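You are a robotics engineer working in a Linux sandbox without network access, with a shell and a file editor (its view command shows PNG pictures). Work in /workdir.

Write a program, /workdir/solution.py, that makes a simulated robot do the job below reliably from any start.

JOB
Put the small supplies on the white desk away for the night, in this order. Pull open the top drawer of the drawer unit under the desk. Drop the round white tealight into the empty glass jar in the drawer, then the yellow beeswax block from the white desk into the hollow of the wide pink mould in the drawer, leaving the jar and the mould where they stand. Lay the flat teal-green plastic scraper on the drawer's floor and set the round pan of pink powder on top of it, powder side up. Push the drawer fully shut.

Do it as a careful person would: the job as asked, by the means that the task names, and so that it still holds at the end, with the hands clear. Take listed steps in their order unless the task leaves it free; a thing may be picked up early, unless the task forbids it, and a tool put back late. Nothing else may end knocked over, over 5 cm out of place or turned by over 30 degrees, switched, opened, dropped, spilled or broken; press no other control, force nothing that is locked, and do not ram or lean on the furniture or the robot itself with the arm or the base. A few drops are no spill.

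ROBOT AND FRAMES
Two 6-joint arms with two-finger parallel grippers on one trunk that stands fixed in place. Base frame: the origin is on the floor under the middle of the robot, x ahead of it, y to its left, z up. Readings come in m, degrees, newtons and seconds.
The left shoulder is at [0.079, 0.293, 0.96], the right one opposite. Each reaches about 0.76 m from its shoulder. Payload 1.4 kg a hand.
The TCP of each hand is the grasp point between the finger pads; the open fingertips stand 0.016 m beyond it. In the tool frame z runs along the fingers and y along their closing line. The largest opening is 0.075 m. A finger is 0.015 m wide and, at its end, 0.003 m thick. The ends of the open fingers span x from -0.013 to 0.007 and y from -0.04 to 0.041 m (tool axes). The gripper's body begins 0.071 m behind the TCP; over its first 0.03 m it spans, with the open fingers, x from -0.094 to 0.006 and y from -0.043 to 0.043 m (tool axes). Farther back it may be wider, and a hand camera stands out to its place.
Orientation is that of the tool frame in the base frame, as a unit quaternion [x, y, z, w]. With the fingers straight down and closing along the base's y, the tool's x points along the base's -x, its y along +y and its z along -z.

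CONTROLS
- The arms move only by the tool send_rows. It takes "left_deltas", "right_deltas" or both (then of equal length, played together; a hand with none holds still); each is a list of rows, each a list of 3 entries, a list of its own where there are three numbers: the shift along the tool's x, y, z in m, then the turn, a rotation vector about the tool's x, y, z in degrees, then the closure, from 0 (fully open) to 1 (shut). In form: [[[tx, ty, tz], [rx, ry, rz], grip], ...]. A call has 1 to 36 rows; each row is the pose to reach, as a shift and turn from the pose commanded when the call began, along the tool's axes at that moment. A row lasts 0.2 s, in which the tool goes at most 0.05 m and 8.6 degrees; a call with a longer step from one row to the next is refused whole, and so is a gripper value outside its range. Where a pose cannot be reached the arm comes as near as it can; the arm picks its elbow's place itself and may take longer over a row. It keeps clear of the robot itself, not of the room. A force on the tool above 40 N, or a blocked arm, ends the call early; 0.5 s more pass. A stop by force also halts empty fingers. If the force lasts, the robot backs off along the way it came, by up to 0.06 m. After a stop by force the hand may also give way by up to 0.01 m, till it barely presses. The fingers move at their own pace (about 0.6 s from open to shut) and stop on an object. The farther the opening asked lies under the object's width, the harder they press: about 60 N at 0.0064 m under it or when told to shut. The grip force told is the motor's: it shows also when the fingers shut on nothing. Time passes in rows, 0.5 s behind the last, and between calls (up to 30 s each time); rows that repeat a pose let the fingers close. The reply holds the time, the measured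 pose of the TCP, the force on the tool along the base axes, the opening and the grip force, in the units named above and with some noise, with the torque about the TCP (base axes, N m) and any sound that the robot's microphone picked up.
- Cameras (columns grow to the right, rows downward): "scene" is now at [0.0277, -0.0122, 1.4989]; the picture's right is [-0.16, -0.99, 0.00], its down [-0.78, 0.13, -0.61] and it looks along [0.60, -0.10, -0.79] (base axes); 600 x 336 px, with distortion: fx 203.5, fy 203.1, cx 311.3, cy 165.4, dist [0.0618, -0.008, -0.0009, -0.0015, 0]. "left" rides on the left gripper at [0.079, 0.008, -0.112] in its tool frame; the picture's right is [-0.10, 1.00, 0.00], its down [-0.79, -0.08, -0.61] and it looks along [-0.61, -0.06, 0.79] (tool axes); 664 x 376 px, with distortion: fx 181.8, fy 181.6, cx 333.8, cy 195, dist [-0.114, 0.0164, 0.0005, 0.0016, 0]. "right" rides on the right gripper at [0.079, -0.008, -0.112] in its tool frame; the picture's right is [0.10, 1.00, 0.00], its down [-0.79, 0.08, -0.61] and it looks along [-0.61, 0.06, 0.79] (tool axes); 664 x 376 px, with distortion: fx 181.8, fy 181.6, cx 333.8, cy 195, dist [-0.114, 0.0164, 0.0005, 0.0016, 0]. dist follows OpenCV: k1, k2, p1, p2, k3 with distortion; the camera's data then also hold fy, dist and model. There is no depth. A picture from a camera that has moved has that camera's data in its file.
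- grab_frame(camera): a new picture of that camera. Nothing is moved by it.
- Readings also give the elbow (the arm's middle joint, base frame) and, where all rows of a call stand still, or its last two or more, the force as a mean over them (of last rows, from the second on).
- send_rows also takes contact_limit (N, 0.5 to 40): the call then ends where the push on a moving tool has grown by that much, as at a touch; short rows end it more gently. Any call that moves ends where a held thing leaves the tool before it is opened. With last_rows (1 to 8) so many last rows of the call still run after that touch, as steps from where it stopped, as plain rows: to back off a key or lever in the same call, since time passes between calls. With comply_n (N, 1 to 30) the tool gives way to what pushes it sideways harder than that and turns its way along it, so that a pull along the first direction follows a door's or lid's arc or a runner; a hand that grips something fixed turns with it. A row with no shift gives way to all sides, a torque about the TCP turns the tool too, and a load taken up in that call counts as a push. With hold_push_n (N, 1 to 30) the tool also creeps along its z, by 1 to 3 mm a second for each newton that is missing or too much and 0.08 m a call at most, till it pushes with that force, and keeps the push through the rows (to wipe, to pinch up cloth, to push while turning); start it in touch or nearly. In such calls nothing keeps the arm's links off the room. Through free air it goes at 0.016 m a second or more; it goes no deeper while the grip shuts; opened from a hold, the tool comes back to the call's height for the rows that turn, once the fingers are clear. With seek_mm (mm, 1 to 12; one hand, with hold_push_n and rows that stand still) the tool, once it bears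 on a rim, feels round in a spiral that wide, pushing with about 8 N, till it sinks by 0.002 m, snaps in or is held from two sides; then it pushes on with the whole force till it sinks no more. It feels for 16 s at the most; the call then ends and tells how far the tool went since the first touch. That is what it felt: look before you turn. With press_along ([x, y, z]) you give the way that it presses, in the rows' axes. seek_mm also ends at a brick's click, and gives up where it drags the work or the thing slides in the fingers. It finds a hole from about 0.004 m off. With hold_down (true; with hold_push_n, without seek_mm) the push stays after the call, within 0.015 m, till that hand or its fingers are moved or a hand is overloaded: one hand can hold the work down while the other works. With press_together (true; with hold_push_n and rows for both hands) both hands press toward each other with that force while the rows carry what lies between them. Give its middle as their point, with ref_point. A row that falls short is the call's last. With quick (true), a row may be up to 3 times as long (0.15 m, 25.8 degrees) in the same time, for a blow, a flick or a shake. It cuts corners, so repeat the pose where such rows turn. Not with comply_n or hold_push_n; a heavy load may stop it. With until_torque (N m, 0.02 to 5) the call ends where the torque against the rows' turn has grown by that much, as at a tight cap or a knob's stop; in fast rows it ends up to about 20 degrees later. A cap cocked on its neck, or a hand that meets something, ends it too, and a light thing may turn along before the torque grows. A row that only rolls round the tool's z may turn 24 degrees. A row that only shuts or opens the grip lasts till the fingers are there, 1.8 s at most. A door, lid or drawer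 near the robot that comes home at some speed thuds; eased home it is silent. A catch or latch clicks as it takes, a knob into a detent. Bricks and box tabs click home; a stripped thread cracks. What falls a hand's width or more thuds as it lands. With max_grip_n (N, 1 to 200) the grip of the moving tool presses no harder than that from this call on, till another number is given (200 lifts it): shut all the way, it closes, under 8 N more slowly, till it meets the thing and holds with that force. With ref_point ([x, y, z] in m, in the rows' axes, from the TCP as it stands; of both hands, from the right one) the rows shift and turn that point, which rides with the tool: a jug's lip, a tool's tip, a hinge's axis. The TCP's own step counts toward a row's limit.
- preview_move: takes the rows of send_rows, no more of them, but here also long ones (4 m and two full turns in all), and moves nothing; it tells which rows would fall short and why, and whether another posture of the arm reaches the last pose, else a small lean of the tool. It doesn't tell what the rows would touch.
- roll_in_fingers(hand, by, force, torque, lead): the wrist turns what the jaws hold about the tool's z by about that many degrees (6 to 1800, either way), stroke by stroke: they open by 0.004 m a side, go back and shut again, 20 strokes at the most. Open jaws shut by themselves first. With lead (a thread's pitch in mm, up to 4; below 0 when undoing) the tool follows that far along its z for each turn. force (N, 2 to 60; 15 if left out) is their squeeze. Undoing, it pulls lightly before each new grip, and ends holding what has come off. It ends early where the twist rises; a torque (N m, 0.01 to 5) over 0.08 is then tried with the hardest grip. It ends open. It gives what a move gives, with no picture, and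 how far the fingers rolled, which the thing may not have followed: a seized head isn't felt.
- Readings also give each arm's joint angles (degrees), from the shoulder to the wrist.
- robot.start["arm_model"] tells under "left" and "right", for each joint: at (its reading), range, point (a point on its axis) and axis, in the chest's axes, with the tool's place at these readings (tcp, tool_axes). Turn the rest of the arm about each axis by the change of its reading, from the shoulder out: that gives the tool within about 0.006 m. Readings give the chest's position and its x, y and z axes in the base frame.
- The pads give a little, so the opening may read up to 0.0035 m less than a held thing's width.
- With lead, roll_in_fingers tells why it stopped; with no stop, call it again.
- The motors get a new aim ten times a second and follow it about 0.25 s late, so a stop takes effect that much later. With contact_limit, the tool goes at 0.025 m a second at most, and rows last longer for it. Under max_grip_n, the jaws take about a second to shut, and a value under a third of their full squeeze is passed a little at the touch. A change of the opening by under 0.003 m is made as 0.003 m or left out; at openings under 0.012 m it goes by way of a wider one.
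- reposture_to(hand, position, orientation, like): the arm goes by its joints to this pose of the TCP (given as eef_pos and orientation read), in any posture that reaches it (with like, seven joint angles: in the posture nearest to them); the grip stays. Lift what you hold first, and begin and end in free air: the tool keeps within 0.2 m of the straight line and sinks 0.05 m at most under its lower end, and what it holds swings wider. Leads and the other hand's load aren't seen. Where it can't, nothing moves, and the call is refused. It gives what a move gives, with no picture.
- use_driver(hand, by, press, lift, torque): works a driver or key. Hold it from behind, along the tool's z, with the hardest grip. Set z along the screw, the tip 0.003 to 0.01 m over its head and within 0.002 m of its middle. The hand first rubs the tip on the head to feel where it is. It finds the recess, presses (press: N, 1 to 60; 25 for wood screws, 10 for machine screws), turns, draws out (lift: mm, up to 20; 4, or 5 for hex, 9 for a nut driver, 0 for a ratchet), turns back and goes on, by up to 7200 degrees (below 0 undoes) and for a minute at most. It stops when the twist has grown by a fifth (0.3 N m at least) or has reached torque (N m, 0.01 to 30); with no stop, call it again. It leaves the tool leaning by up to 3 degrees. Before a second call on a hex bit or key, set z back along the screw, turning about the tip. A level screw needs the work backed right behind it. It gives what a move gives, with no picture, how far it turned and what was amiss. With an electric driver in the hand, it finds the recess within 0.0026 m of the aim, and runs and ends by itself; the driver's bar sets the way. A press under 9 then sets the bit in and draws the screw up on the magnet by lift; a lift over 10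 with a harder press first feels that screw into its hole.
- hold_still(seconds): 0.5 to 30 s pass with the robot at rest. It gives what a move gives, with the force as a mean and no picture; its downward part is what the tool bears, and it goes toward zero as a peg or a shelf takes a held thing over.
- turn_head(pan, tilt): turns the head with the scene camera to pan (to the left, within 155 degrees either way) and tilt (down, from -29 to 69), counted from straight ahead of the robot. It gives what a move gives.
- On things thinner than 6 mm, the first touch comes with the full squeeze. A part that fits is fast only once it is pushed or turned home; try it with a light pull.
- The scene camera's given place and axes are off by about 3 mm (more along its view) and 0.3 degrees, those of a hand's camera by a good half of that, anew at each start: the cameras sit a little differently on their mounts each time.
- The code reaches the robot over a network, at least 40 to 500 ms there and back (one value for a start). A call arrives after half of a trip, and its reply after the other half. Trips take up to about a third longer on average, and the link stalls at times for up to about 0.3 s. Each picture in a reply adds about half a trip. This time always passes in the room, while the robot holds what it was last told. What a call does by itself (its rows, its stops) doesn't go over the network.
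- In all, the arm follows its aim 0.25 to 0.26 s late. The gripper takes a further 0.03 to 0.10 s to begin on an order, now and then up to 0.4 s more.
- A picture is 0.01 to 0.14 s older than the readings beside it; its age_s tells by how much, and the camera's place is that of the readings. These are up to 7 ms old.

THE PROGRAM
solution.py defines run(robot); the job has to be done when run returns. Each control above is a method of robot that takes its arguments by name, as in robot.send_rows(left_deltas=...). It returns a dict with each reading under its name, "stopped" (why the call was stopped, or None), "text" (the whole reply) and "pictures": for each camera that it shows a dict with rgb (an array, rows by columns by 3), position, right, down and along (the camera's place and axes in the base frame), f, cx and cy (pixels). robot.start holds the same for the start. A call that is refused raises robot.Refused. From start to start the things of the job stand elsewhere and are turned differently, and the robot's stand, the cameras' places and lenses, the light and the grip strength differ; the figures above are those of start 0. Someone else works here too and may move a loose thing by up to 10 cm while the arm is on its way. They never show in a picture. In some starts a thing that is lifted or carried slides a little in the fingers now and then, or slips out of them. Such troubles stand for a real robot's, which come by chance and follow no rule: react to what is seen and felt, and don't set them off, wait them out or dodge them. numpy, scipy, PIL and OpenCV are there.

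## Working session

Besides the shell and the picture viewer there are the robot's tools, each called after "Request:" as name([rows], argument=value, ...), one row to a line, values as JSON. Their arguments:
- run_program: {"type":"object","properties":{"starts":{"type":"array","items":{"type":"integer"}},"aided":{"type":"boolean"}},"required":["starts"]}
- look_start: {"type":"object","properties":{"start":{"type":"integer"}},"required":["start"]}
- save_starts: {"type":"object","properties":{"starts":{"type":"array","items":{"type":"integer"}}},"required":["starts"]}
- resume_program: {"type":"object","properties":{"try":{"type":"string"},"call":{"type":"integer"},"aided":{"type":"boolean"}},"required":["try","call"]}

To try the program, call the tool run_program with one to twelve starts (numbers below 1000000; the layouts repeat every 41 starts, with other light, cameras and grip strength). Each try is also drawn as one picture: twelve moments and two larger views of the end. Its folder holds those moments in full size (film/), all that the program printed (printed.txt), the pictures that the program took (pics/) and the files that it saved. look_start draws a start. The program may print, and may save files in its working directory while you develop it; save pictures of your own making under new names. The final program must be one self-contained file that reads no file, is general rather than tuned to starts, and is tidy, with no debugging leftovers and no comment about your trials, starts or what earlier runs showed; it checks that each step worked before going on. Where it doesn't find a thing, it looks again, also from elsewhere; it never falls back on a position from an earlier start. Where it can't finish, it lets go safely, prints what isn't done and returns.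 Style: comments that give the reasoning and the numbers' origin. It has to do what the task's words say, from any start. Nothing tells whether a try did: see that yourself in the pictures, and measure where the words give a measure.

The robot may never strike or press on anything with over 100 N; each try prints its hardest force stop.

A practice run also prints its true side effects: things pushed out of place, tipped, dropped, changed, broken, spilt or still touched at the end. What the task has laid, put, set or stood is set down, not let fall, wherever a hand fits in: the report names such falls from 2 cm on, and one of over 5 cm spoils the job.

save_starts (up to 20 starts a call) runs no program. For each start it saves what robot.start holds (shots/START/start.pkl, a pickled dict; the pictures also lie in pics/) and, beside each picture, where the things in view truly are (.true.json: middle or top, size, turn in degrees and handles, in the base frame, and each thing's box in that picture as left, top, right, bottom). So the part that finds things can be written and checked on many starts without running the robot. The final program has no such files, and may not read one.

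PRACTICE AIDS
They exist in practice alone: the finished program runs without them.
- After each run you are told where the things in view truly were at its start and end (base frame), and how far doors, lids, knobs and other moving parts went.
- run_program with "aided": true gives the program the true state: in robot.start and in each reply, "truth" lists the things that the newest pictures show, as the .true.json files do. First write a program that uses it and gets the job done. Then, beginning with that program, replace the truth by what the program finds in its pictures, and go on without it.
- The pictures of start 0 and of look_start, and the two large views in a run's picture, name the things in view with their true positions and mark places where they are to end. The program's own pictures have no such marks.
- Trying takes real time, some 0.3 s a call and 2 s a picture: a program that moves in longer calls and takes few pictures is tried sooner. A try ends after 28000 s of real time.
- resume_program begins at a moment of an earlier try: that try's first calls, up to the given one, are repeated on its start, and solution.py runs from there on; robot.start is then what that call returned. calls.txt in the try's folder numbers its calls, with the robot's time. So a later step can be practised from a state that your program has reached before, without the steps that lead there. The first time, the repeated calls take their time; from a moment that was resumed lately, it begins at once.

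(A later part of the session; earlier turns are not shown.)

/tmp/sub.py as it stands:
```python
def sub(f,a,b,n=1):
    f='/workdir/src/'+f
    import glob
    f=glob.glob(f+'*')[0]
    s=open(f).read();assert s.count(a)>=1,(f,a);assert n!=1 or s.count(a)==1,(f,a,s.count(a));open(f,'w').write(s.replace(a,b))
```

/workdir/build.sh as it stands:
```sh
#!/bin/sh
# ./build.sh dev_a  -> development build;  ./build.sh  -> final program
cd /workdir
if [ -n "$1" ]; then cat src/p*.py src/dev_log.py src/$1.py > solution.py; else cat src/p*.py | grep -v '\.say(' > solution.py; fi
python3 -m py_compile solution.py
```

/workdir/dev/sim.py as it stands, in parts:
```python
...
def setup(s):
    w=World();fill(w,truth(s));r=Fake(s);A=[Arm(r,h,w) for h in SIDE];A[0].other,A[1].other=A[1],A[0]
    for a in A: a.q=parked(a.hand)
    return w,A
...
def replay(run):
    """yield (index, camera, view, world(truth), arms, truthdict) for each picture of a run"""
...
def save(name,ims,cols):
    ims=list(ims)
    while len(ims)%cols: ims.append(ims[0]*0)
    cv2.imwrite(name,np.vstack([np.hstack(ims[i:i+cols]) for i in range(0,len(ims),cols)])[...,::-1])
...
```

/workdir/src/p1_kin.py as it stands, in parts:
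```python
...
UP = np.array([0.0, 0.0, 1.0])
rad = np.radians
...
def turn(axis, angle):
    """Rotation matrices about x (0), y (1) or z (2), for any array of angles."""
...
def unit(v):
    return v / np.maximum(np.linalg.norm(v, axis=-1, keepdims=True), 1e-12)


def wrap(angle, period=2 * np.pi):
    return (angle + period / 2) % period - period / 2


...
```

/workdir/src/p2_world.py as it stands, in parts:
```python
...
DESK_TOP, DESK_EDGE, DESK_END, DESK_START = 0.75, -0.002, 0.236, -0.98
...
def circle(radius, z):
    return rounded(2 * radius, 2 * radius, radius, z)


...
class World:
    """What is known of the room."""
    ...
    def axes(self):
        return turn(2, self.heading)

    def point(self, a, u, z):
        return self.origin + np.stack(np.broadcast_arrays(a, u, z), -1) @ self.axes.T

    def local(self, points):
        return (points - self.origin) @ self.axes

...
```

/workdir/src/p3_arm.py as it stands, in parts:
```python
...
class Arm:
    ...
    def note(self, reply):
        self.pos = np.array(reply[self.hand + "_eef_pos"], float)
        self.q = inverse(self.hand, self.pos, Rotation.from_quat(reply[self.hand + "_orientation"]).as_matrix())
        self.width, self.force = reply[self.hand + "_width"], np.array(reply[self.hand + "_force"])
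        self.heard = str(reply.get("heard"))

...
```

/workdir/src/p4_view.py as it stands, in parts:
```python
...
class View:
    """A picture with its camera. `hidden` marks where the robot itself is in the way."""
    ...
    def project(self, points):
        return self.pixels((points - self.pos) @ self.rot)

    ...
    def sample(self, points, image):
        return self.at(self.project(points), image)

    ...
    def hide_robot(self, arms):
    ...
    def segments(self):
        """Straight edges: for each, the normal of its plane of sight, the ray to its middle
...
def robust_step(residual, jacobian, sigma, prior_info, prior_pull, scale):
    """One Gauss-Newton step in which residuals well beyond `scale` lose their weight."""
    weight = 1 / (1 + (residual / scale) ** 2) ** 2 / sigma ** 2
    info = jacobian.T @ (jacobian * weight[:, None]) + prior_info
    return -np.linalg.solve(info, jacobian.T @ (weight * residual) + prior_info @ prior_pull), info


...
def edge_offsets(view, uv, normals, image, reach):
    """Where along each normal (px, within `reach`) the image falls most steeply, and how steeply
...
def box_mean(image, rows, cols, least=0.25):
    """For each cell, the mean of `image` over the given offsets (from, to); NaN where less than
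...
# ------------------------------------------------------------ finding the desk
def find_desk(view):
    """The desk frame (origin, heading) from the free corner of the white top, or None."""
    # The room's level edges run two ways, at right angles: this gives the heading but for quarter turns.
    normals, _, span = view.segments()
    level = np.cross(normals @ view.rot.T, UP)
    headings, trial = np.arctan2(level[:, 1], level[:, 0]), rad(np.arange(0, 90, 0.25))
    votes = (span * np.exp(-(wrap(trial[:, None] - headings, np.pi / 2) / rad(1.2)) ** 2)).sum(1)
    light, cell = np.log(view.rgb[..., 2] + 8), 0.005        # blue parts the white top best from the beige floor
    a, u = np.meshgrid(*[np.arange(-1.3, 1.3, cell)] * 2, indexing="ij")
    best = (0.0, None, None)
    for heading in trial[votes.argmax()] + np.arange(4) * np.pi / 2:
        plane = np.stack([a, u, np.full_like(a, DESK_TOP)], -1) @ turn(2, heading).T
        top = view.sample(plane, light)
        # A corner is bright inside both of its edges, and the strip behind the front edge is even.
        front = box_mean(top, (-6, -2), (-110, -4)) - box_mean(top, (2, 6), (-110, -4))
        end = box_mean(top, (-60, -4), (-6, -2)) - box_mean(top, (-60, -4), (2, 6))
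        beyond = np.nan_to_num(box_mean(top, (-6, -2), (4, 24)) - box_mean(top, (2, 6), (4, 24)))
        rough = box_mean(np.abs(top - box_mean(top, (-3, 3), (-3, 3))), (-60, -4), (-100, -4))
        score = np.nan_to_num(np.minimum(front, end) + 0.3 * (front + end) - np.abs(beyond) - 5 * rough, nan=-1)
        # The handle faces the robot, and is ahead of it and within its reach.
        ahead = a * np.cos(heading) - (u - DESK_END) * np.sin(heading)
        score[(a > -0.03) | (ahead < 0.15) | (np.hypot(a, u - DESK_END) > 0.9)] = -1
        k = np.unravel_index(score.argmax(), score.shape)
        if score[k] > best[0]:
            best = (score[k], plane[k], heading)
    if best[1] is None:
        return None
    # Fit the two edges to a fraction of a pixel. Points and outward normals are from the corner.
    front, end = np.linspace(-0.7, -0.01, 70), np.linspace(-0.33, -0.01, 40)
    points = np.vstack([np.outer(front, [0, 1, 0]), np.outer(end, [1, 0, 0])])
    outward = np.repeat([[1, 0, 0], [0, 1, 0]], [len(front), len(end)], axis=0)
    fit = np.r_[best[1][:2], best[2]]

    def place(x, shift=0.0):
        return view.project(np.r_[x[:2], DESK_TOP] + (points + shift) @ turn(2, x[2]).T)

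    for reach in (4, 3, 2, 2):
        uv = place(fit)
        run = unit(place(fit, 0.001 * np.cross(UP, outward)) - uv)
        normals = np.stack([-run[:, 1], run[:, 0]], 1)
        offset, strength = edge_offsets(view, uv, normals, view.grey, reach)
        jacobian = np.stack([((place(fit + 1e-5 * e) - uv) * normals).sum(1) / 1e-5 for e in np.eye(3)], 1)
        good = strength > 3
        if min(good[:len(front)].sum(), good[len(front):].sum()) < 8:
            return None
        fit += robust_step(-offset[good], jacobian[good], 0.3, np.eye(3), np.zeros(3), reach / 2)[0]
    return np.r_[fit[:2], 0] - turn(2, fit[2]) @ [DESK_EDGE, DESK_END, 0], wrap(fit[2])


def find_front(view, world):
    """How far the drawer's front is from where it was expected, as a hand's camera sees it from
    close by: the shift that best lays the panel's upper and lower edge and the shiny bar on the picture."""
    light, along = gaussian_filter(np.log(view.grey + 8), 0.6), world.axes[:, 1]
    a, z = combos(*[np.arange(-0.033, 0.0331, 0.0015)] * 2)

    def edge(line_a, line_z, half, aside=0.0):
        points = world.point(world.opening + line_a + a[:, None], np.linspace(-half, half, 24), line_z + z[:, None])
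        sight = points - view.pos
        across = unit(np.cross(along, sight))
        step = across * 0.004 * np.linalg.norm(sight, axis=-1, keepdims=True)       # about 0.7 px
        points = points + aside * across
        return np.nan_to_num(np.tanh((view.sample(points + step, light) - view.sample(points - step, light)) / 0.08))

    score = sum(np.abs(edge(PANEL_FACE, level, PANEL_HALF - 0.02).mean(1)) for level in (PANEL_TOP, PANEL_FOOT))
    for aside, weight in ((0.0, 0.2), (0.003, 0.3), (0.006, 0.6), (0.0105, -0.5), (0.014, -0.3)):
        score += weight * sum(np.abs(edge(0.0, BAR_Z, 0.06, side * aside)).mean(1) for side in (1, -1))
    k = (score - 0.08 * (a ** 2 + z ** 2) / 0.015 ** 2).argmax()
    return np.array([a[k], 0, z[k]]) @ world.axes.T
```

```bash
cd /workdir && ./build.sh dev_a && cat dev/sim.py dev/cam.py dev/judge.py /tmp/u10.py; ls shots | head -50 | tr '\n' ' '
```

```text
import sys,pickle,json,glob,time
exec(''.join(open(f).read() for f in sorted(glob.glob('/workdir/src/p*.py'))))
np.set_printoptions(precision=3,suppress=True,linewidth=200)
NAMES={'tealight':'tealight','yellow beeswax block':'block','green plastic wax scraper':'scraper','pan of pink mica':'pan','red glue tape roller':'roller','spare candle jar':'jar','flat pink lotus mould':'mould'}
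SZ={'roller':(.08,.038,.016,.012),'pegs':(.09,.09,.015,.002)}
class Fake:
    def __init__(s,n): s.start=pickle.load(open(f'/workdir/shots/{n}/start.pkl','rb'))
def truth(s):
    th={}
    for c in ['scene','left','right']:
        for t in json.load(open(f'/workdir/shots/{s}/pics/000_{c}.true.json'))['things']: th[t['name']]=t
    return th
def fill(w,T):
    dr=T['top drawer unit drawer'];w.heading=np.arctan2(dr['axis'][1],dr['axis'][0]);w.opening=dr['now']
    w.origin=np.array(dr['handles'][0])-w.axes[:,0]*dr['now'];w.origin[2]=0
    for k,n in NAMES.items():
        if k in T: w.things[n]=Thing(n,[*T[k]['centre'][:2],T[k]['foot_top_z'][0]],rad(T[k]['yaw']),SZ.get(n))
def setup(s):
    w=World();fill(w,truth(s));r=Fake(s);A=[Arm(r,h,w) for h in SIDE];A[0].other,A[1].other=A[1],A[0]
    for a in A: a.q=parked(a.hand)
    return w,A
def load(run):
    L=pickle.load(open(run+'/log.pkl','rb'))
    for n,k,r in L:
        for p in r.get('pictures',{}).values():
            if isinstance(p['rgb'],bytes): p['rgb']=cv2.imdecode(np.frombuffer(p['rgb'],np.uint8),1)
    return L
def replay(run):
    """yield (index, camera, view, world(truth), arms, truthdict) for each picture of a run"""
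    L=load(run);class_=type('R',(),{'start':L[0][2]});w=World();A=[Arm(class_,h,w) for h in SIDE];A[0].other,A[1].other=A[1],A[0];T={}
    for i,(n,k,r) in enumerate(L):
        for t in r.get('truth') or []:
            d=T.get('top drawer unit drawer')
            if t['name']=='yellow beeswax block' and d and np.cross(d['axis'],np.subtract(t['centre'],d['centre']))[2]<-0.9: continue
            T[t['name']]=t
        if 'top drawer unit drawer' in T: fill(w,T)
        if 'left_eef_pos' in r:
            for a in A: a.note(r)
        if n=='grab_frame':
            c=k['camera'];p=r['pictures'][c]
            if c=='scene': v=View(p);v.hide_robot(A)
            else: v=hand_view(A[c=='right'],p)
            yield i,c,v,w,A,T
def plan_img(v,centre,half,res,yaw=0):
    g=np.arange(-half,half,res);y,x=np.meshgrid(-g,-g);P=np.array(centre)+np.stack([x,y,0*x],-1)@turn(2,yaw).T
    uv=v.project(P).astype(np.float32);return cv2.remap(v.rgb,uv[...,0],uv[...,1],cv2.INTER_CUBIC).clip(0,255).astype(np.uint8)
def save(name,ims,cols):
    ims=list(ims)
    while len(ims)%cols: ims.append(ims[0]*0)
    cv2.imwrite(name,np.vstack([np.hstack(ims[i:i+cols]) for i in range(0,len(ims),cols)])[...,::-1])
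def views(pattern='*'):
    for f in sorted(glob.glob(f'/tmp/views/{pattern}.pkl')):
        for d in pickle.load(open(f,'rb')):
            v=View.__new__(View);v.__dict__.update(d['v']);v.rgb=v.rgb.astype(np.float32);v.grey=v.rgb.mean(2);d['v']=v
            w=World();w.origin,w.heading,w.opening=d['origin'],d['heading'],d['opening']
            for n,t in d['T'].items(): w.things[n]=Thing(n,[*t['centre'][:2],t['foot_top_z'][0]],rad(t['yaw']),SZ.get(n))
            d['w']=w;yield d
def crop(v,P,half,size=220,marks=()):
    uv=v.project(np.array(P));k=size/(2*half)
    M=np.array([[k,0,size/2-k*uv[0]],[0,k,size/2-k*uv[1]]]);im=cv2.warpAffine(v.rgb,M,(size,size),flags=cv2.INTER_CUBIC).clip(0,255).astype(np.uint8)
    for pts,col in marks:
        for p in np.reshape(pts,(-1,2)): cv2.circle(im,tuple(np.round(M@np.r_[p,1]).astype(int).tolist()),1,col,-1)
    return im
def looks(run):
    """views logged by the real job: dicts with v (View), w (world before the look), T (truth), after"""
    L=pickle.load(open(f'/workdir/runs/{run}/log.pkl','rb'))
    for d in pickle.load(open(f'/workdir/runs/{run}/views.pkl','rb')):
        v=View.__new__(View);v.__dict__.update(d['v']);v.hidden=cv2.imdecode(np.frombuffer(v.hidden,np.uint8),0)
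        v.rgb=cv2.imdecode(np.frombuffer(L[d['i']][2]['pictures'][d['cam']]['rgb'],np.uint8),1).astype(np.float32);v.grey=v.rgb.mean(2);d['v']=v
        for key,src in(('w','before'),('w2','after')):
            w=World();w.origin,w.heading,w.opening=d['origin'],d['heading'],d['opening']
            for n,t in d[src].items(): w.things[n]=Thing.__new__(Thing);w.things[n].__dict__.update(t)
            d[key]=w
        d['run']=run;yield d
import numpy as np,cv2,json,pickle
def camR(p):
    M=np.stack([p['right'],p['down'],p['along']],1).astype(float);U,_,V=np.linalg.svd(M);return U@V
def proj(p,X,R=None,c=None):
    R=camR(p) if R is None else R;c=np.array(p['position']) if c is None else c
    Y=(np.asarray(X,float)-c)@R;z=np.maximum(Y[...,2],1e-3);x=Y[...,0]/z;y=Y[...,1]/z
    k1,k2,p1,p2,_=p['dist'];r2=x*x+y*y;f=1+k1*r2+k2*r2*r2
    uv=np.stack([p['f']*(x*f+2*p1*x*y+p2*(r2+2*x*x))+p['cx'],p['fy']*(y*f+p1*(r2+2*y*y)+2*p2*x*y)+p['cy']],-1)
    uv[(Y[...,2]<1e-2)|(r2>6)]=-1e3
    return uv
def rays(p,uv):
    uv=np.asarray(uv,float);K=np.array([[p['f'],0,p['cx']],[0,p['fy'],p['cy']],[0,0,1]])
    n=cv2.undistortPointsIter(uv.reshape(-1,1,2),K,np.array(p['dist'],float),None,None,(3,60,1e-9)).reshape(uv.shape)
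    d=np.concatenate([n,np.ones(uv.shape[:-1]+(1,))],-1);return d/np.linalg.norm(d,axis=-1,keepdims=True)
def truth(s):
    th={}
    for c in ['scene','left','right']:
        for t in json.load(open(f'/workdir/shots/{s}/pics/000_{c}.true.json'))['things']: th[t['name']]=t
    return th
def deskframe(dr):
    a=np.array(dr['axis'],float);a/=np.linalg.norm(a);O=np.array(dr['handles'][0])-a*dr['now'];O[2]=0
    return O,np.stack([a,[-a[1],a[0],0],[0,0,1]],1)
def start(s): return pickle.load(open(f'/workdir/shots/{s}/start.pkl','rb'))
def sample(p,X,**k):
    uv=proj(p,X,**k).astype(np.float32)
    im=cv2.remap(p['rgb'],uv[...,0],uv[...,1],cv2.INTER_CUBIC).astype(np.float32)
    H,W=p['rgb'].shape[:2];im[(uv[...,0]<1)|(uv[...,0]>W-2)|(uv[...,1]<1)|(uv[...,1]>H-2)]=np.nan
    return im
def grid(im,x0,y0,res,step=.1,sx=1,sy=1):
    im=np.ascontiguousarray(np.nan_to_num(im).clip(0,255).astype(np.uint8));H,W=im.shape[:2]
    for v in np.arange(-2,2,step):
        c=int(round((v-x0)/res*sx));r=int(round((v-y0)/res*sy))
        if 0<=c<W: im[::6,c]=(255,0,0);cv2.putText(im,f'{v:.2f}',(c+2,12),0,.4,(255,0,0),1)
        if 0<=r<H: im[r,::6]=(255,0,0);cv2.putText(im,f'{v:.2f}',(2,r-2),0,.4,(255,0,0),1)
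    return im
# python3 dev/judge.py 012 [-v]: outcome of aided runs from the logged truth
exec(open('/workdir/dev/sim.py').read())
import os,re
for f in sorted(glob.glob(f'/workdir/runs/{sys.argv[1]}*/log.pkl'),key=lambda f:int(f.split('start')[1].split('/')[0])):
    run=os.path.dirname(f);L=pickle.load(open(f,'rb'));T={};first={};last={};jumps=[];prev={}
    for i,(n,k,r) in enumerate(L):
        tr={t['name']:t for t in r.get('truth') or []}
        if 'top drawer unit drawer' in tr: D=tr['top drawer unit drawer']
        if not tr: continue
        try: D
        except NameError: continue
        w=World();fill(w,{'top drawer unit drawer':D})
        for t in r.get('truth') or []:
            if t['name'] not in NAMES: continue
            p=w.local(np.array(t['centre']))
            if p[1]<-.9: continue
            if p[2]<.64:
                if 'top drawer unit drawer' not in tr: continue
                p=p-[D['now'],0,0]
            nm=NAMES[t['name']];last[nm]=(p,t['tilt'],t['foot_top_z'][0],t['yaw']);first.setdefault(nm,last[nm])
    tr=open(run+'/trace.txt').read();g=lambda n:last.get(n,(np.full(3,9.),0,0,0))
    d=lambda a,b:1000*np.linalg.norm((g(a)[0]-g(b)[0])[:2])
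    F=max([np.linalg.norm(r[h+'_force']) for n,k,r in L for h in SIDE if h+'_force' in r])
    print(os.path.basename(run),'hd%d'%round(np.degrees(w.heading)),'t%d'%L[-2][2].get('time_s',0),
      'tea %.0f z%.3f t%.0f|blk %.0f z%.3f t%.0f|scr z%.3f|pan %.0f z%.3f t%.0f'%(d('tealight','jar'),g('tealight')[2],g('tealight')[1],d('block','mould'),g('block')[2],g('block')[1],g('scraper')[2],d('pan','scraper'),g('pan')[2],g('pan')[1]),
      '|mv',*['%s%.0f'%(n[0],1000*np.linalg.norm((first[n][0]-last[n][0])[:2])) for n in('jar','mould','roller') if n in first],'|dr %.4f F%.0f'%(D['now'],F),
      'moves',len(re.findall('^move',tr,re.M)),'drags',len(re.findall('^drag',tr,re.M)),'slips',tr.count('SLIPPED'),
      'J',np.round(first['jar'][0][:2],2) if 'jar' in first else '','M',np.round(first['mould'][0][:2],2) if 'mould' in first else '',open(run+'/printed.txt').read()[:70].strip())
    del D
exec(open('/workdir/dev/sim.py').read())
ims=[]
for run in ('016_start13','016_start14'):
    n=0
    for i,c,v,w,A,T in replay('runs/'+run):
        if c!='scene' or n>=(4 if '13' in run[4:] else 2): continue
        n+=1;d=find_desk(v);im=v.rgb.astype(np.uint8).copy();im[v.hidden>0]//=2
        print(run,i,d and (d[0],round(np.degrees(d[1]),1)),w.origin,round(np.degrees(w.heading)))
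        if d:
            P=d[0]+np.array([[DESK_EDGE,-.5,.75],[DESK_EDGE,DESK_END,.75],[-.33,DESK_END,.75]])@turn(2,d[1]).T
            cv2.polylines(im,[np.int32(v.project(P))],False,(255,0,0),1)
        ims.append(im)
save('/tmp/a.png',ims,2)
0 1 10 11 12 13 14 15 16 17 18 19 2 20 21 22 23 24 25 26 27 28 29 3 30 31 32 33 34 35 36 37 38 39 4 5 6 7 8 9 
```

```bash
cd /workdir && cat > /tmp/v1.py <<'EOF'
exec(open('/workdir/dev/sim.py').read())
ims=[]
for s in (13,14,20,26,28,22):
    n=0
    for i,c,v,w,A,T in replay('runs/017_start%d'%s):
        if n>=3: break
        n+=1
        im=v.rgb.astype(np.uint8).copy();im[v.hidden>0]=(im[v.hidden>0]*.6).astype(np.uint8)
        P=w.origin+np.array([[DESK_EDGE,DESK_START,.75],[DESK_EDGE,DESK_END,.75],[-.33,DESK_END,.75]])@w.axes.T
        for p in v.project(P): cv2.circle(im,tuple(np.int32(p).tolist()),2,(255,0,0),-1)
        ims.append(im)
    print(s,w.origin,np.degrees(w.heading),w.local(np.zeros(3)))
save('/tmp/a.png',ims,3)
EOF
python3 /tmp/v1.py
```

```text
13 [ 0.42  -0.332  0.   ] 90.0 [0.332 0.42  0.   ]
14 [ 0.47  -0.282  0.   ] 90.0 [0.282 0.47  0.   ]
20 [ 0.52  -0.232  0.   ] 90.0 [0.232 0.52  0.   ]
26 [ 0.52  -0.332  0.   ] 90.0 [0.332 0.52  0.   ]
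28 [ 0.47  -0.282  0.   ] 90.0 [0.282 0.47  0.   ]
22 [ 0.602 -0.008  0.   ] 135.0 [0.431 0.42  0.   ]
```

View /tmp/a.png

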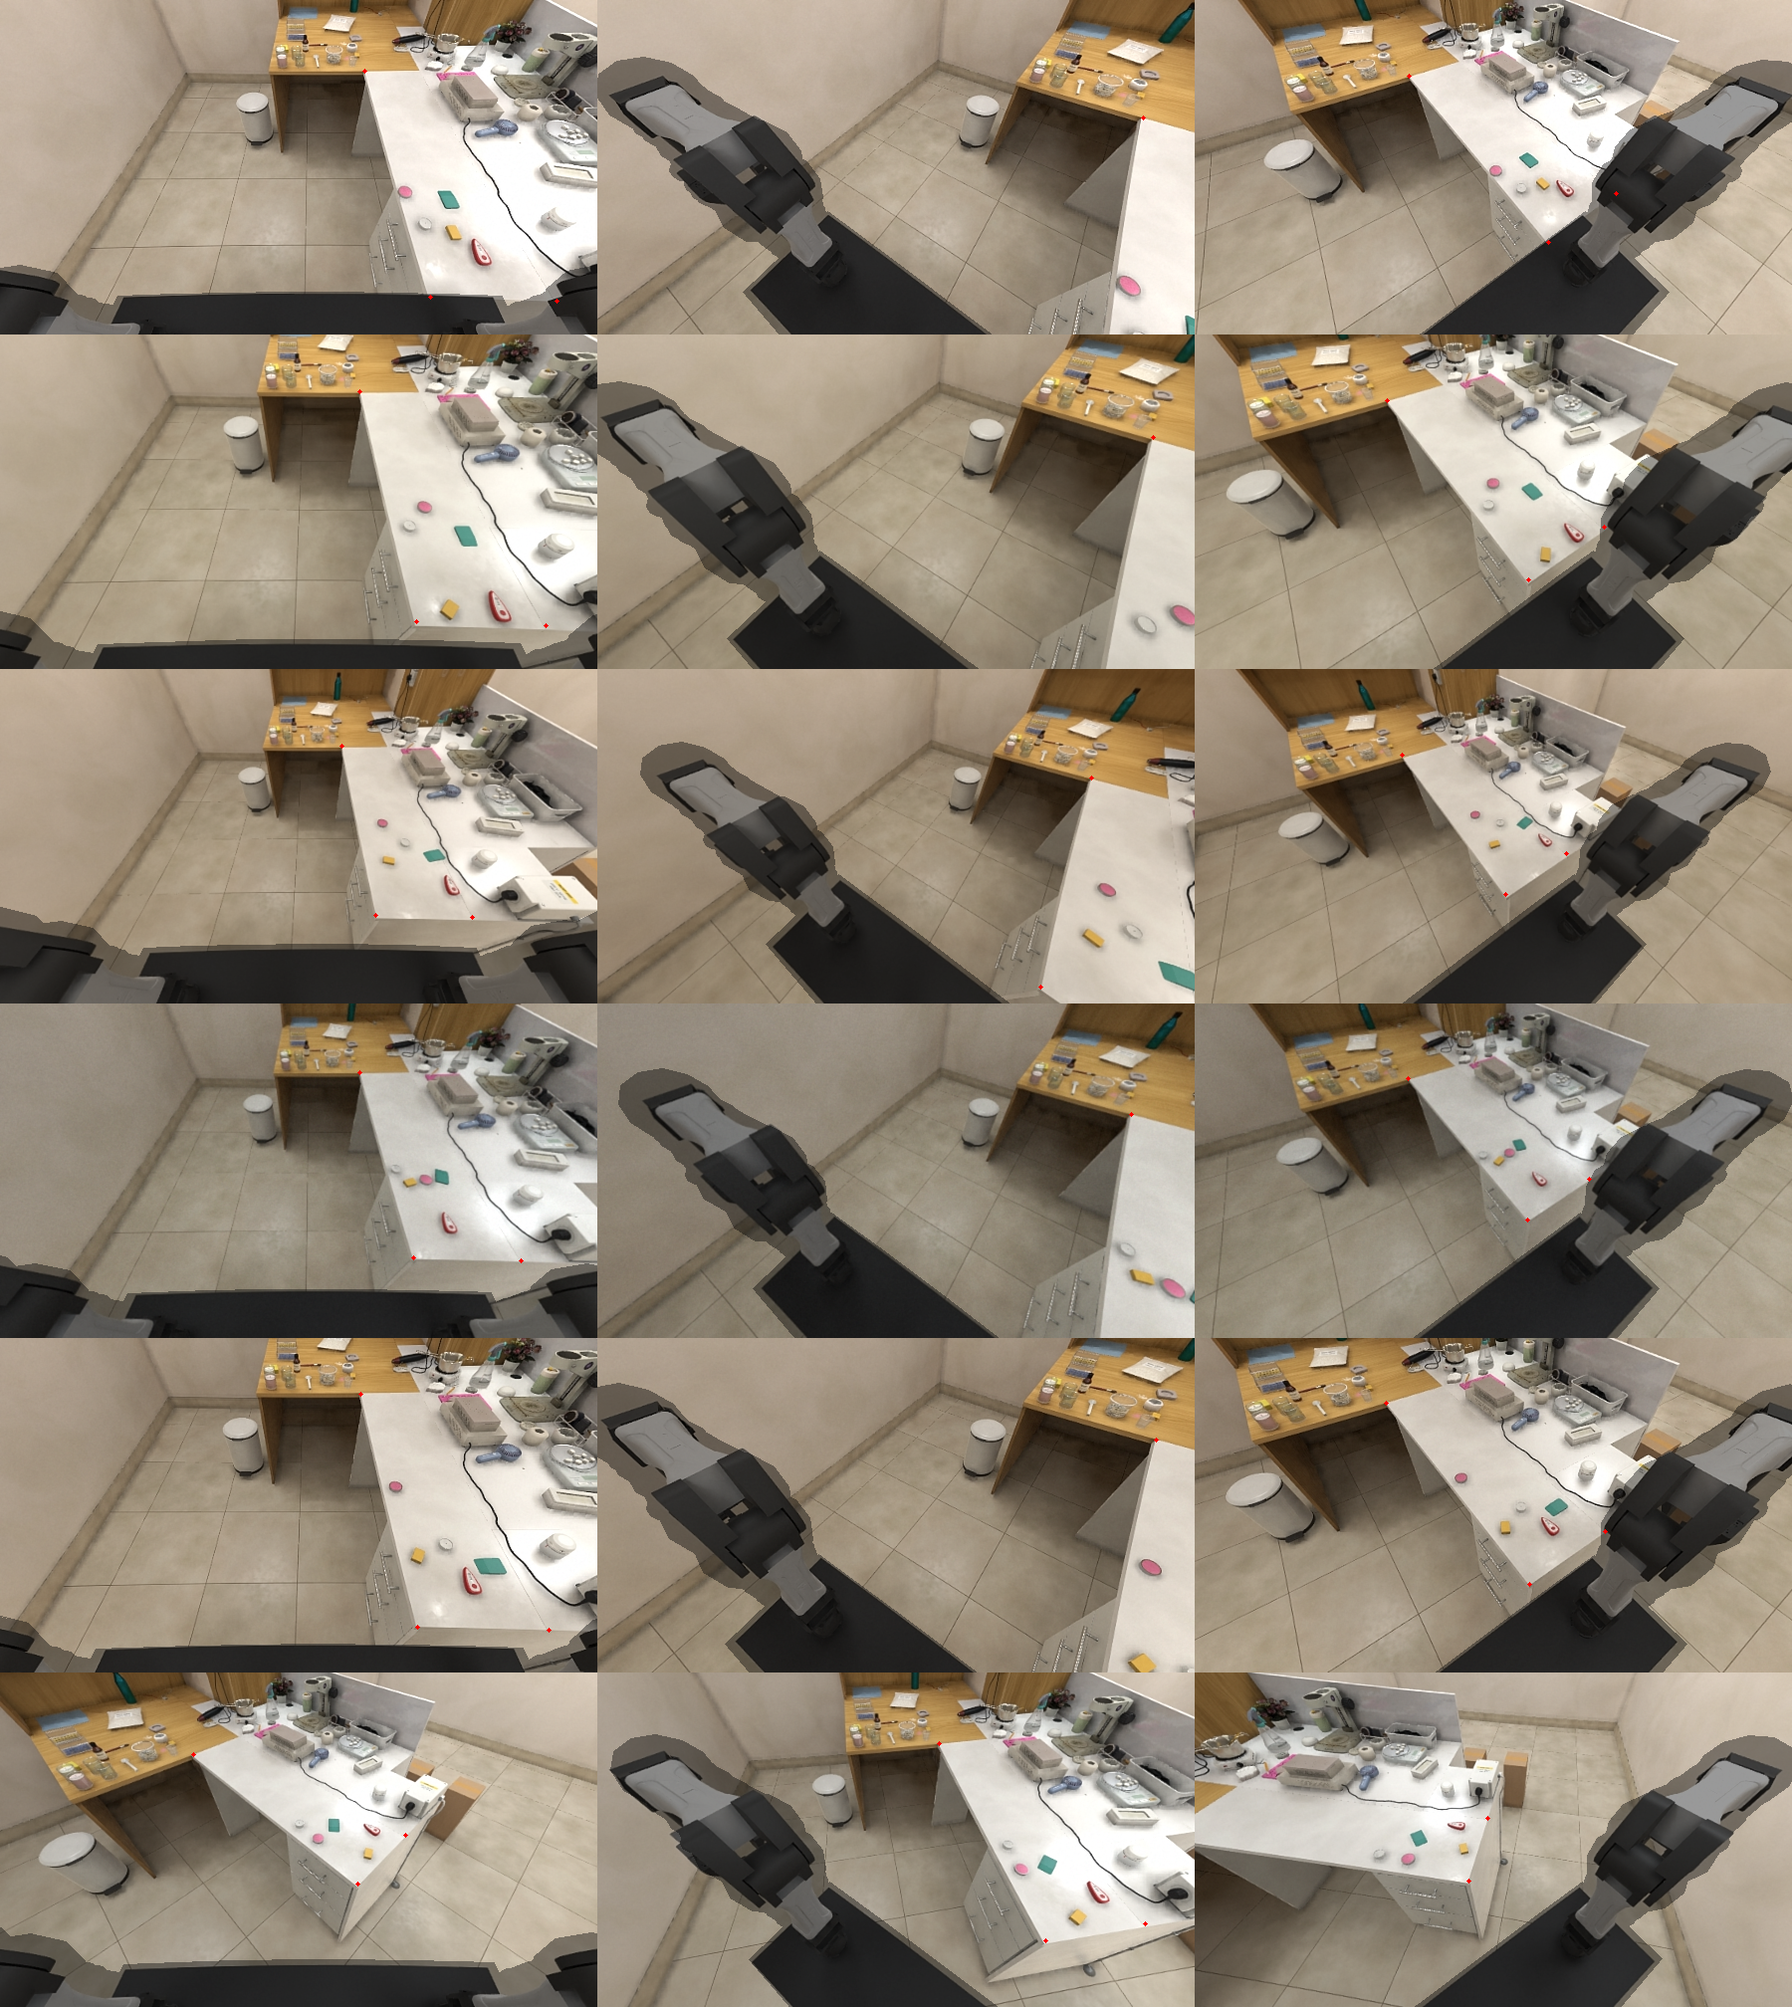

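```bash
cd /workdir && cat > /tmp/v2.py <<'EOF'
exec(open('/workdir/dev/sim.py').read())
ims=[]
for s in (13,14,20,22,26,34):
    for i,c,v,w,A,T in replay('runs/017_start%d'%s):
        u,a=np.meshgrid(np.arange(-1.25,.4,.003),np.arange(-.45,.15,.003))
        uv=v.project(w.point(a,u,.75)).astype(np.float32)
        im=cv2.remap(v.rgb,uv[...,0],uv[...,1],cv2.INTER_CUBIC).clip(0,255).astype(np.uint8)
        for U in (DESK_START,DESK_END): im[::4,int((U+1.25)/.003)]=(255,0,0)
        im[int((DESK_EDGE+.45)/.003),::4]=(255,0,0)
        ims.append(im)
        # wood boundary
        uu=np.arange(-1.06,-.9,.002);p=np.nanmean([v.sample(w.point(a0,uu,.75),v.grey) for a0 in np.arange(-.2,-.03,.01)],0)
        g=np.gradient(gaussian_filter1d(p,3));print(s,uu[np.nanargmax(g)] if np.isfinite(g).any() else None,v.focal[0],v.pos)
        break
save('/tmp/a.png',ims,2)
EOF
python3 /tmp/v2.py 2>&1 | grep -v Warn; cat /tmp/sub.py
```

```text
  uu=np.arange(-1.06,-.9,.002);p=np.nanmean([v.sample(w.point(a0,uu,.75),v.grey) for a0 in np.arange(-.2,-.03,.01)],0)
13 -0.982 239.1 [0.031 0.    1.502]
14 -0.974 262.4 [ 0.031 -0.     1.502]
20 -0.964 206.4 [0.031 0.    1.502]
22 -0.992 230.1 [ 0.031 -0.     1.502]
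26 -0.976 225.5 [0.031 0.    1.502]
34 None 199.9 [ 0.031 -0.     1.502]
def sub(f,a,b,n=1):
    f='/workdir/src/'+f
    import glob
    f=glob.glob(f+'*')[0]
    s=open(f).read();assert s.count(a)>=1,(f,a);assert n!=1 or s.count(a)==1,(f,a,s.count(a));open(f,'w').write(s.replace(a,b))
```

View /tmp/a.png

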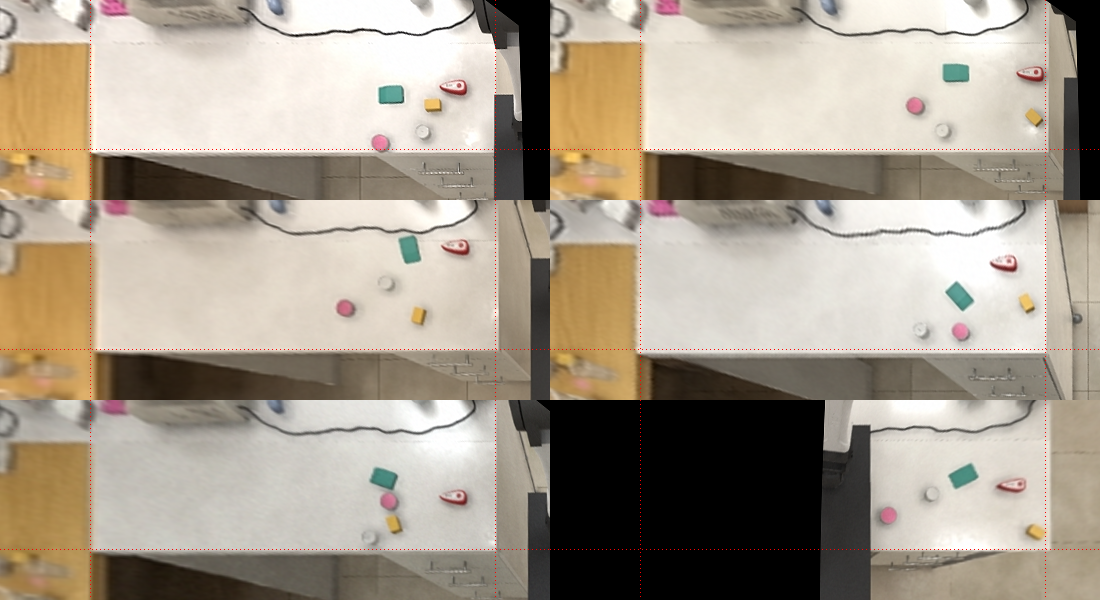

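```bash
cd /workdir && cat > /tmp/e1.py <<'EOF'
import re
f='/workdir/src/p4_view.py';s=open(f).read()
i=s.index('def find_desk(view):');j=s.index('def find_front(')
new='''def find_desk(view):
    """The desk frame (origin, heading) to a centimetre or two, from the white top's front edge and
    either of its ends; None if nothing looks like it."""
    # The room's level edges run two ways, at right angles: this gives the heading but for quarter turns.
    normals, _, span = view.segments()
    level = np.cross(normals @ view.rot.T, UP)
    headings, trial = np.arctan2(level[:, 1], level[:, 0]), rad(np.arange(0, 90, 0.25))
    votes = (span * np.exp(-(wrap(trial[:, None] - headings, np.pi / 2) / rad(1.2)) ** 2)).sum(1)
    light, cell = np.log(view.rgb[..., 2] + 8), 0.005        # blue parts the white top best from the beige floor
    a, u = np.meshgrid(np.arange(-1.3, 0.1, cell), np.arange(-1.9, 1.3, cell), indexing="ij")
    length, best = round((DESK_START - DESK_END) / cell), (0.0, None)
    for heading in trial[votes.argmax()] + np.arange(4) * np.pi / 2:
        plane = np.stack([a, u, np.full_like(a, DESK_TOP)], -1) @ turn(2, heading).T
        top = view.sample(plane, light) - np.percentile(light, 97)
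        # Each cell is tried as the top's free corner. The top is brighter than what lies before its front
        # edge and beyond its free end, and than the wooden desk at its other end. It is even, and as
        # bright as anything in the picture.
        front = box_mean(top, (-6, -2), (-110, -4)) - box_mean(top, (2, 6), (-110, -4))
        end = box_mean(top, (-60, -4), (-6, -2)) - box_mean(top, (-60, -4), (2, 6))
        wood = box_mean(top, (-50, -4), (length + 3, length + 9)) - box_mean(top, (-50, -4), (length - 9, length - 3))
        ends = np.nan_to_num(end) + 0.25 * np.nan_to_num(wood)
        beyond = np.nan_to_num(box_mean(top, (-6, -2), (4, 24)) - box_mean(top, (2, 6), (4, 24)))
        rough = box_mean(np.abs(top - box_mean(top, (-3, 3), (-3, 3))), (-60, -4), (-100, -4))
        dim = np.maximum(-box_mean(top, (-60, -4), (-100, -4)) - 0.15, 0)
        score = np.nan_to_num(np.minimum(front, ends) + 0.3 * (front + ends) - np.abs(beyond) - 3 * rough - dim, nan=-1)
        # The handle faces the robot, and is ahead of it and within its reach.
        ahead = a * np.cos(heading) - (u - DESK_END) * np.sin(heading)
        score[(a > -0.03) | (ahead < 0.15) | (np.hypot(a, u - DESK_END) > 0.9)] = -1
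        k = np.unravel_index(score.argmax(), score.shape)
        if score[k] > best[0]:
            best = (score[k], (plane[k] * [1, 1, 0] - turn(2, heading) @ [DESK_EDGE, DESK_END, 0], wrap(heading)))
    return best[1]


def fit_desk(view, world):
    """Refine the desk frame by those of its edges that the head sees, to a fraction of a pixel. The
    head's aim is off by 0.3 degrees, so near edges count for more. False if too few are there."""
    # Each edge: its two ends in the desk frame, with the white side on the left.
    edges = [((DESK_EDGE, -0.46, DESK_TOP), (DESK_EDGE, DESK_END - 0.01, DESK_TOP)),
             ((-0.01, DESK_END, DESK_TOP), (-0.33, DESK_END, DESK_TOP)),
             ((-0.25, DESK_START, DESK_TOP), (-0.02, DESK_START, DESK_TOP))]
    points = np.vstack([np.linspace(*edge, 50) for edge in edges])
    along = np.repeat([unit(np.subtract(end, start)) for start, end in edges], 50, axis=0)
    start = fit = np.r_[world.origin[:2], world.heading]

    def place(x, shift=0.0):
        return view.project(np.r_[x[:2], 0] + (points + shift) @ turn(2, x[2]).T)

    for reach in (5, 3, 2, 2):
        uv = place(fit)
        run = unit(place(fit, 0.001 * along) - uv)
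        normals = np.stack([-run[:, 1], run[:, 0]], 1)
        offset, strength = edge_offsets(view, uv, normals, view.grey, reach)
        jacobian = np.stack([((place(fit + 1e-5 * e) - uv) * normals).sum(1) / 1e-5 for e in np.eye(3)], 1)
        good = strength > 2
        counts = good.reshape(-1, 50).sum(1)
        if min(counts[0], counts[1:].max()) < 10:
            return False
        fit = fit + robust_step(-offset[good], jacobian[good], 1.0, np.eye(3) / 0.03 ** 2, fit - start, reach / 2)[0]
    world.origin, world.heading = np.r_[fit[:2], 0], fit[2]
    return True


'''
open(f,'w').write(s[:i]+new+s[j:])
EOF
cp -r src /tmp/src_bak_ctx6; python3 /tmp/e1.py; cat > /tmp/v3.py <<'EOF'
exec(open('/workdir/dev/sim.py').read())
import warnings;warnings.simplefilter('ignore')
def test(tag,v,w):
    t0=time.time();d=find_desk(v)
    if d is None: return tag+' None'
    w2=World();w2.origin,w2.heading=d
    e0=w.local(w2.origin)[:2]*1000
    ok=fit_desk(v,w2);e=w.local(w2.origin)[:2]*1000
    return '%s %d,%d>%s%d,%d,%.1f'%(tag,*e0,'' if ok else 'X',*e,np.degrees(wrap(w2.heading-w.heading)))
for s in (13,14,20,26,28,22,2,11,34):
    print(s,*[test('|',v,w) for i,c,v,w,A,T in replay('runs/017_start%d'%s)])
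out=[]
for s in range(40):
    w,A=setup(s)
    for a in A: a.note(a.robot.start)
    v=View(A[0].robot.start['pictures']['scene']);v.hide_robot(A);out.append(test('|%d:'%s,v,w))
print(*out)
EOF
time python3 /tmp/v3.py
```

```text
13 | -373,-114>-365,-111,0.3 | 13,-6>9,1,-0.0 | 8,-11>6,-2,0.4 | 13,-31>10,-33,1.0
14 | -368,-88>-363,-87,0.5 | 11,10>6,17,1.2 | 11,10>8,5,0.2 | -371,-86>-366,-89,0.5
20 | 6,8>3,10,0.5 | 6,-1>1,5,1.1 | 6,13>6,11,0.5 | 6,13>4,11,0.6
26 | 6,-2>4,2,0.3 | 8,-6>4,0,0.0 | 8,-1>4,4,0.5 | 6,-2>4,3,0.4
28 | -373,-98>-368,-99,0.9 | -2,-242>8,-237,-0.1 | 8,-6>3,0,0.5 | -373,-98>-367,-98,0.8
22 | 13,0>10,1,0.1 | 15,7>9,6,0.1 | 13,-5>7,-2,-0.0 | 13,0>8,1,-0.0
2 | 12,2>8,0,0.3 | 11,5>6,2,0.4 | 12,-2>10,-3,0.2 | 12,-2>8,-2,0.3
11 | -2,2>5,0,0.1 | 17,3>8,3,0.1 | 7,3>0,-1,0.1 | -2,2>4,1,0.2
34 | 1,18>2,14,0.0 | -3,19>0,14,0.0 | 16,18>5,12,0.1 | 1,23>2,16,0.0
|0: 4,8>-1,8,0.1 |1: 9,-10>3,-7,-0.0 |2: 12,2>7,7,0.2 |3: 9,8>3,7,0.1 |4: 11,0>4,2,-0.2 |5: -3,5>-5,1,-0.1 |6: 6,15>0,13,-0.3 |7: 3,-6>6,-2,1.1 |8: 11,-1>5,-3,0.2 |9: -1,8>0,15,0.1 |10: 6,11>0,10,0.0 |11: 12,3>5,5,0.2 |12: 11,5>5,2,-0.3 |13: 3,-361>X3,-361,0.0 |14: 12,15>7,8,0.3 |15: -1,228>5,237,0.0 |16: -3,-2>-4,-5,0.2 |17: 11,0>5,-1,-0.3 |18: 6,2>0,7,0.1 |19: 9,4>4,1,0.1 |20: 13,3>4,9,0.6 |21: 14,-85>X14,-85,0.0 |22: 13,-5>7,-1,-0.0 |23: 11,2>7,1,0.1 |24: 1,5>-3,1,0.0 |25: 10,-2>3,-6,0.3 |26: 8,-1>5,3,0.9 |27: 13,-306>4,-299,0.0 |28: 8,3>5,0,0.8 |29: 4,1>2,0,0.2 |30: 1,7>1,6,0.3 |31: 4,3>-2,1,0.1 |32: 14,-5>10,-7,-0.2 |33: 13,-1>4,0,-0.2 |34: -1,18>2,15,0.0 |35: 11,2>7,-3,0.0 |36: -1,8>-1,9,0.0 |37: 8,-6>6,-8,0.0 |38: 1,8>1,9,0.2 |39: 1,12>-3,10,0.6
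real	0m49.131s
user	0m48.699s
sys	0m0.880s
```

```bash
cd /workdir && cat > /tmp/e2.py <<'EOF'
exec(open('/tmp/sub.py').read())
sub('p4','''    light, cell = np.log(view.rgb[..., 2] + 8), 0.005        # blue parts the white top best from the beige floor
''','''    red, _, blue = np.moveaxis(np.log(view.rgb + 8), 2, 0)      # blue parts the white top best from the beige floor
    cell = 0.005
''')
sub('p4','''        top = view.sample(plane, light) - np.percentile(light, 97)
''','''        top, warm = view.sample(plane, blue - np.percentile(blue, 97)), view.sample(plane, red - blue)
''')
sub('p4','''        front = box_mean(top, (-6, -2), (-110, -4)) - box_mean(top, (2, 6), (-110, -4))
''','''        front = box_mean(top, (-6, -2), (-110, -4)) - np.fmax(*[box_mean(top, rows, (-110, -4)) for rows in ((2, 6), (8, 16))])
''')
sub('p4','''        wood = box_mean(top, (-50, -4), (length + 3, length + 9)) - box_mean(top, (-50, -4), (length - 9, length - 3))
''','''        wood = box_mean(warm, (-50, -4), (length - 7, length - 1)) - box_mean(warm, (-50, -4), (length + 1, length + 7))
''')
sub('p4','np.eye(3) / 0.03 ** 2, fit - start','np.diag([0.03, 0.03, 0.001]) ** -2.0, fit - start') if 0 else None
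sub('p4','np.eye(3) / 0.03 ** 2, fit - start','np.diag(1 / np.square([0.03, 0.03, 0.0005])), fit - start')
EOF
python3 /tmp/e2.py; time python3 /tmp/v3.py
```

```text
13 | 10,-22>8,-16,0.2 | 13,-1>9,1,-0.0 | 8,-11>5,-3,0.0 | 13,-31>X13,-31,0.0
14 | 12,15>6,7,-0.2 | 11,10>15,14,-0.2 | 11,10>8,4,-0.2 | 8,13>5,8,-0.0
20 | 6,8>3,9,0.3 | 6,-1>8,4,0.2 | 1,12>7,10,0.3 | 6,13>4,9,0.3
26 | 6,-2>3,2,0.2 | 8,-6>4,0,0.0 | 8,-1>4,2,0.0 | 6,-2>4,3,0.2
28 | 11,-7>5,0,0.2 | -2,-242>7,-236,0.2 | 8,-6>5,0,0.0 | 11,-7>5,0,0.2
22 | 13,0>10,1,0.0 | 15,2>9,6,0.2 | 13,-5>7,-2,-0.0 | 13,0>8,1,-0.0
2 | 12,2>8,0,0.3 | 11,5>5,3,0.5 | 12,-2>9,-3,0.2 | 12,-2>8,-2,0.3
11 | -2,2>5,0,0.2 | 17,3>8,4,0.2 | 2,3>0,-1,0.2 | -2,2>4,2,0.2
34 | 1,18>2,15,0.2 | -3,19>0,13,-0.2 | 16,18>4,13,0.2 | 1,23>2,16,0.2
|0: 4,8>-1,8,0.0 |1: 9,-10>3,-6,-0.0 |2: 12,2>7,7,0.2 |3: 9,8>3,7,0.0 |4: 11,0>4,2,-0.2 |5: -3,5>-5,1,-0.2 |6: 1,15>0,13,-0.3 |7: 3,-6>4,-3,0.0 |8: 11,-1>5,-3,0.2 |9: -1,8>0,15,0.0 |10: 6,11>0,9,-0.2 |11: 12,3>5,6,0.2 |12: 6,5>5,2,-0.3 |13: 3,-361>7,-352,0.0 |14: 12,15>5,7,-0.2 |15: -1,228>5,237,0.0 |16: -8,-7>-4,-4,0.2 |17: 11,0>4,-1,-0.3 |18: 1,2>0,7,0.2 |19: 4,0>4,0,0.0 |20: 13,3>7,7,0.0 |21: 14,-85>X14,-85,0.0 |22: 13,-5>7,-1,-0.0 |23: 11,2>7,1,0.2 |24: 1,0>-2,0,-0.2 |25: 10,-2>3,-5,0.5 |26: 3,-1>3,1,0.0 |27: 8,-306>4,-299,0.0 |28: 8,3>3,0,0.0 |29: 4,1>1,0,0.5 |30: 1,7>1,6,0.3 |31: 0,-1>-1,-5,0.0 |32: 14,-5>9,-6,-0.0 |33: 13,-1>4,1,-0.0 |34: -1,18>2,15,0.0 |35: 6,2>7,-2,0.2 |36: -6,8>-1,9,0.0 |37: 8,-6>6,-8,0.0 |38: 1,8>1,9,0.2 |39: 1,12>-1,9,0.3
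real	0m58.060s
user	0m57.142s
sys	0m1.240s
```

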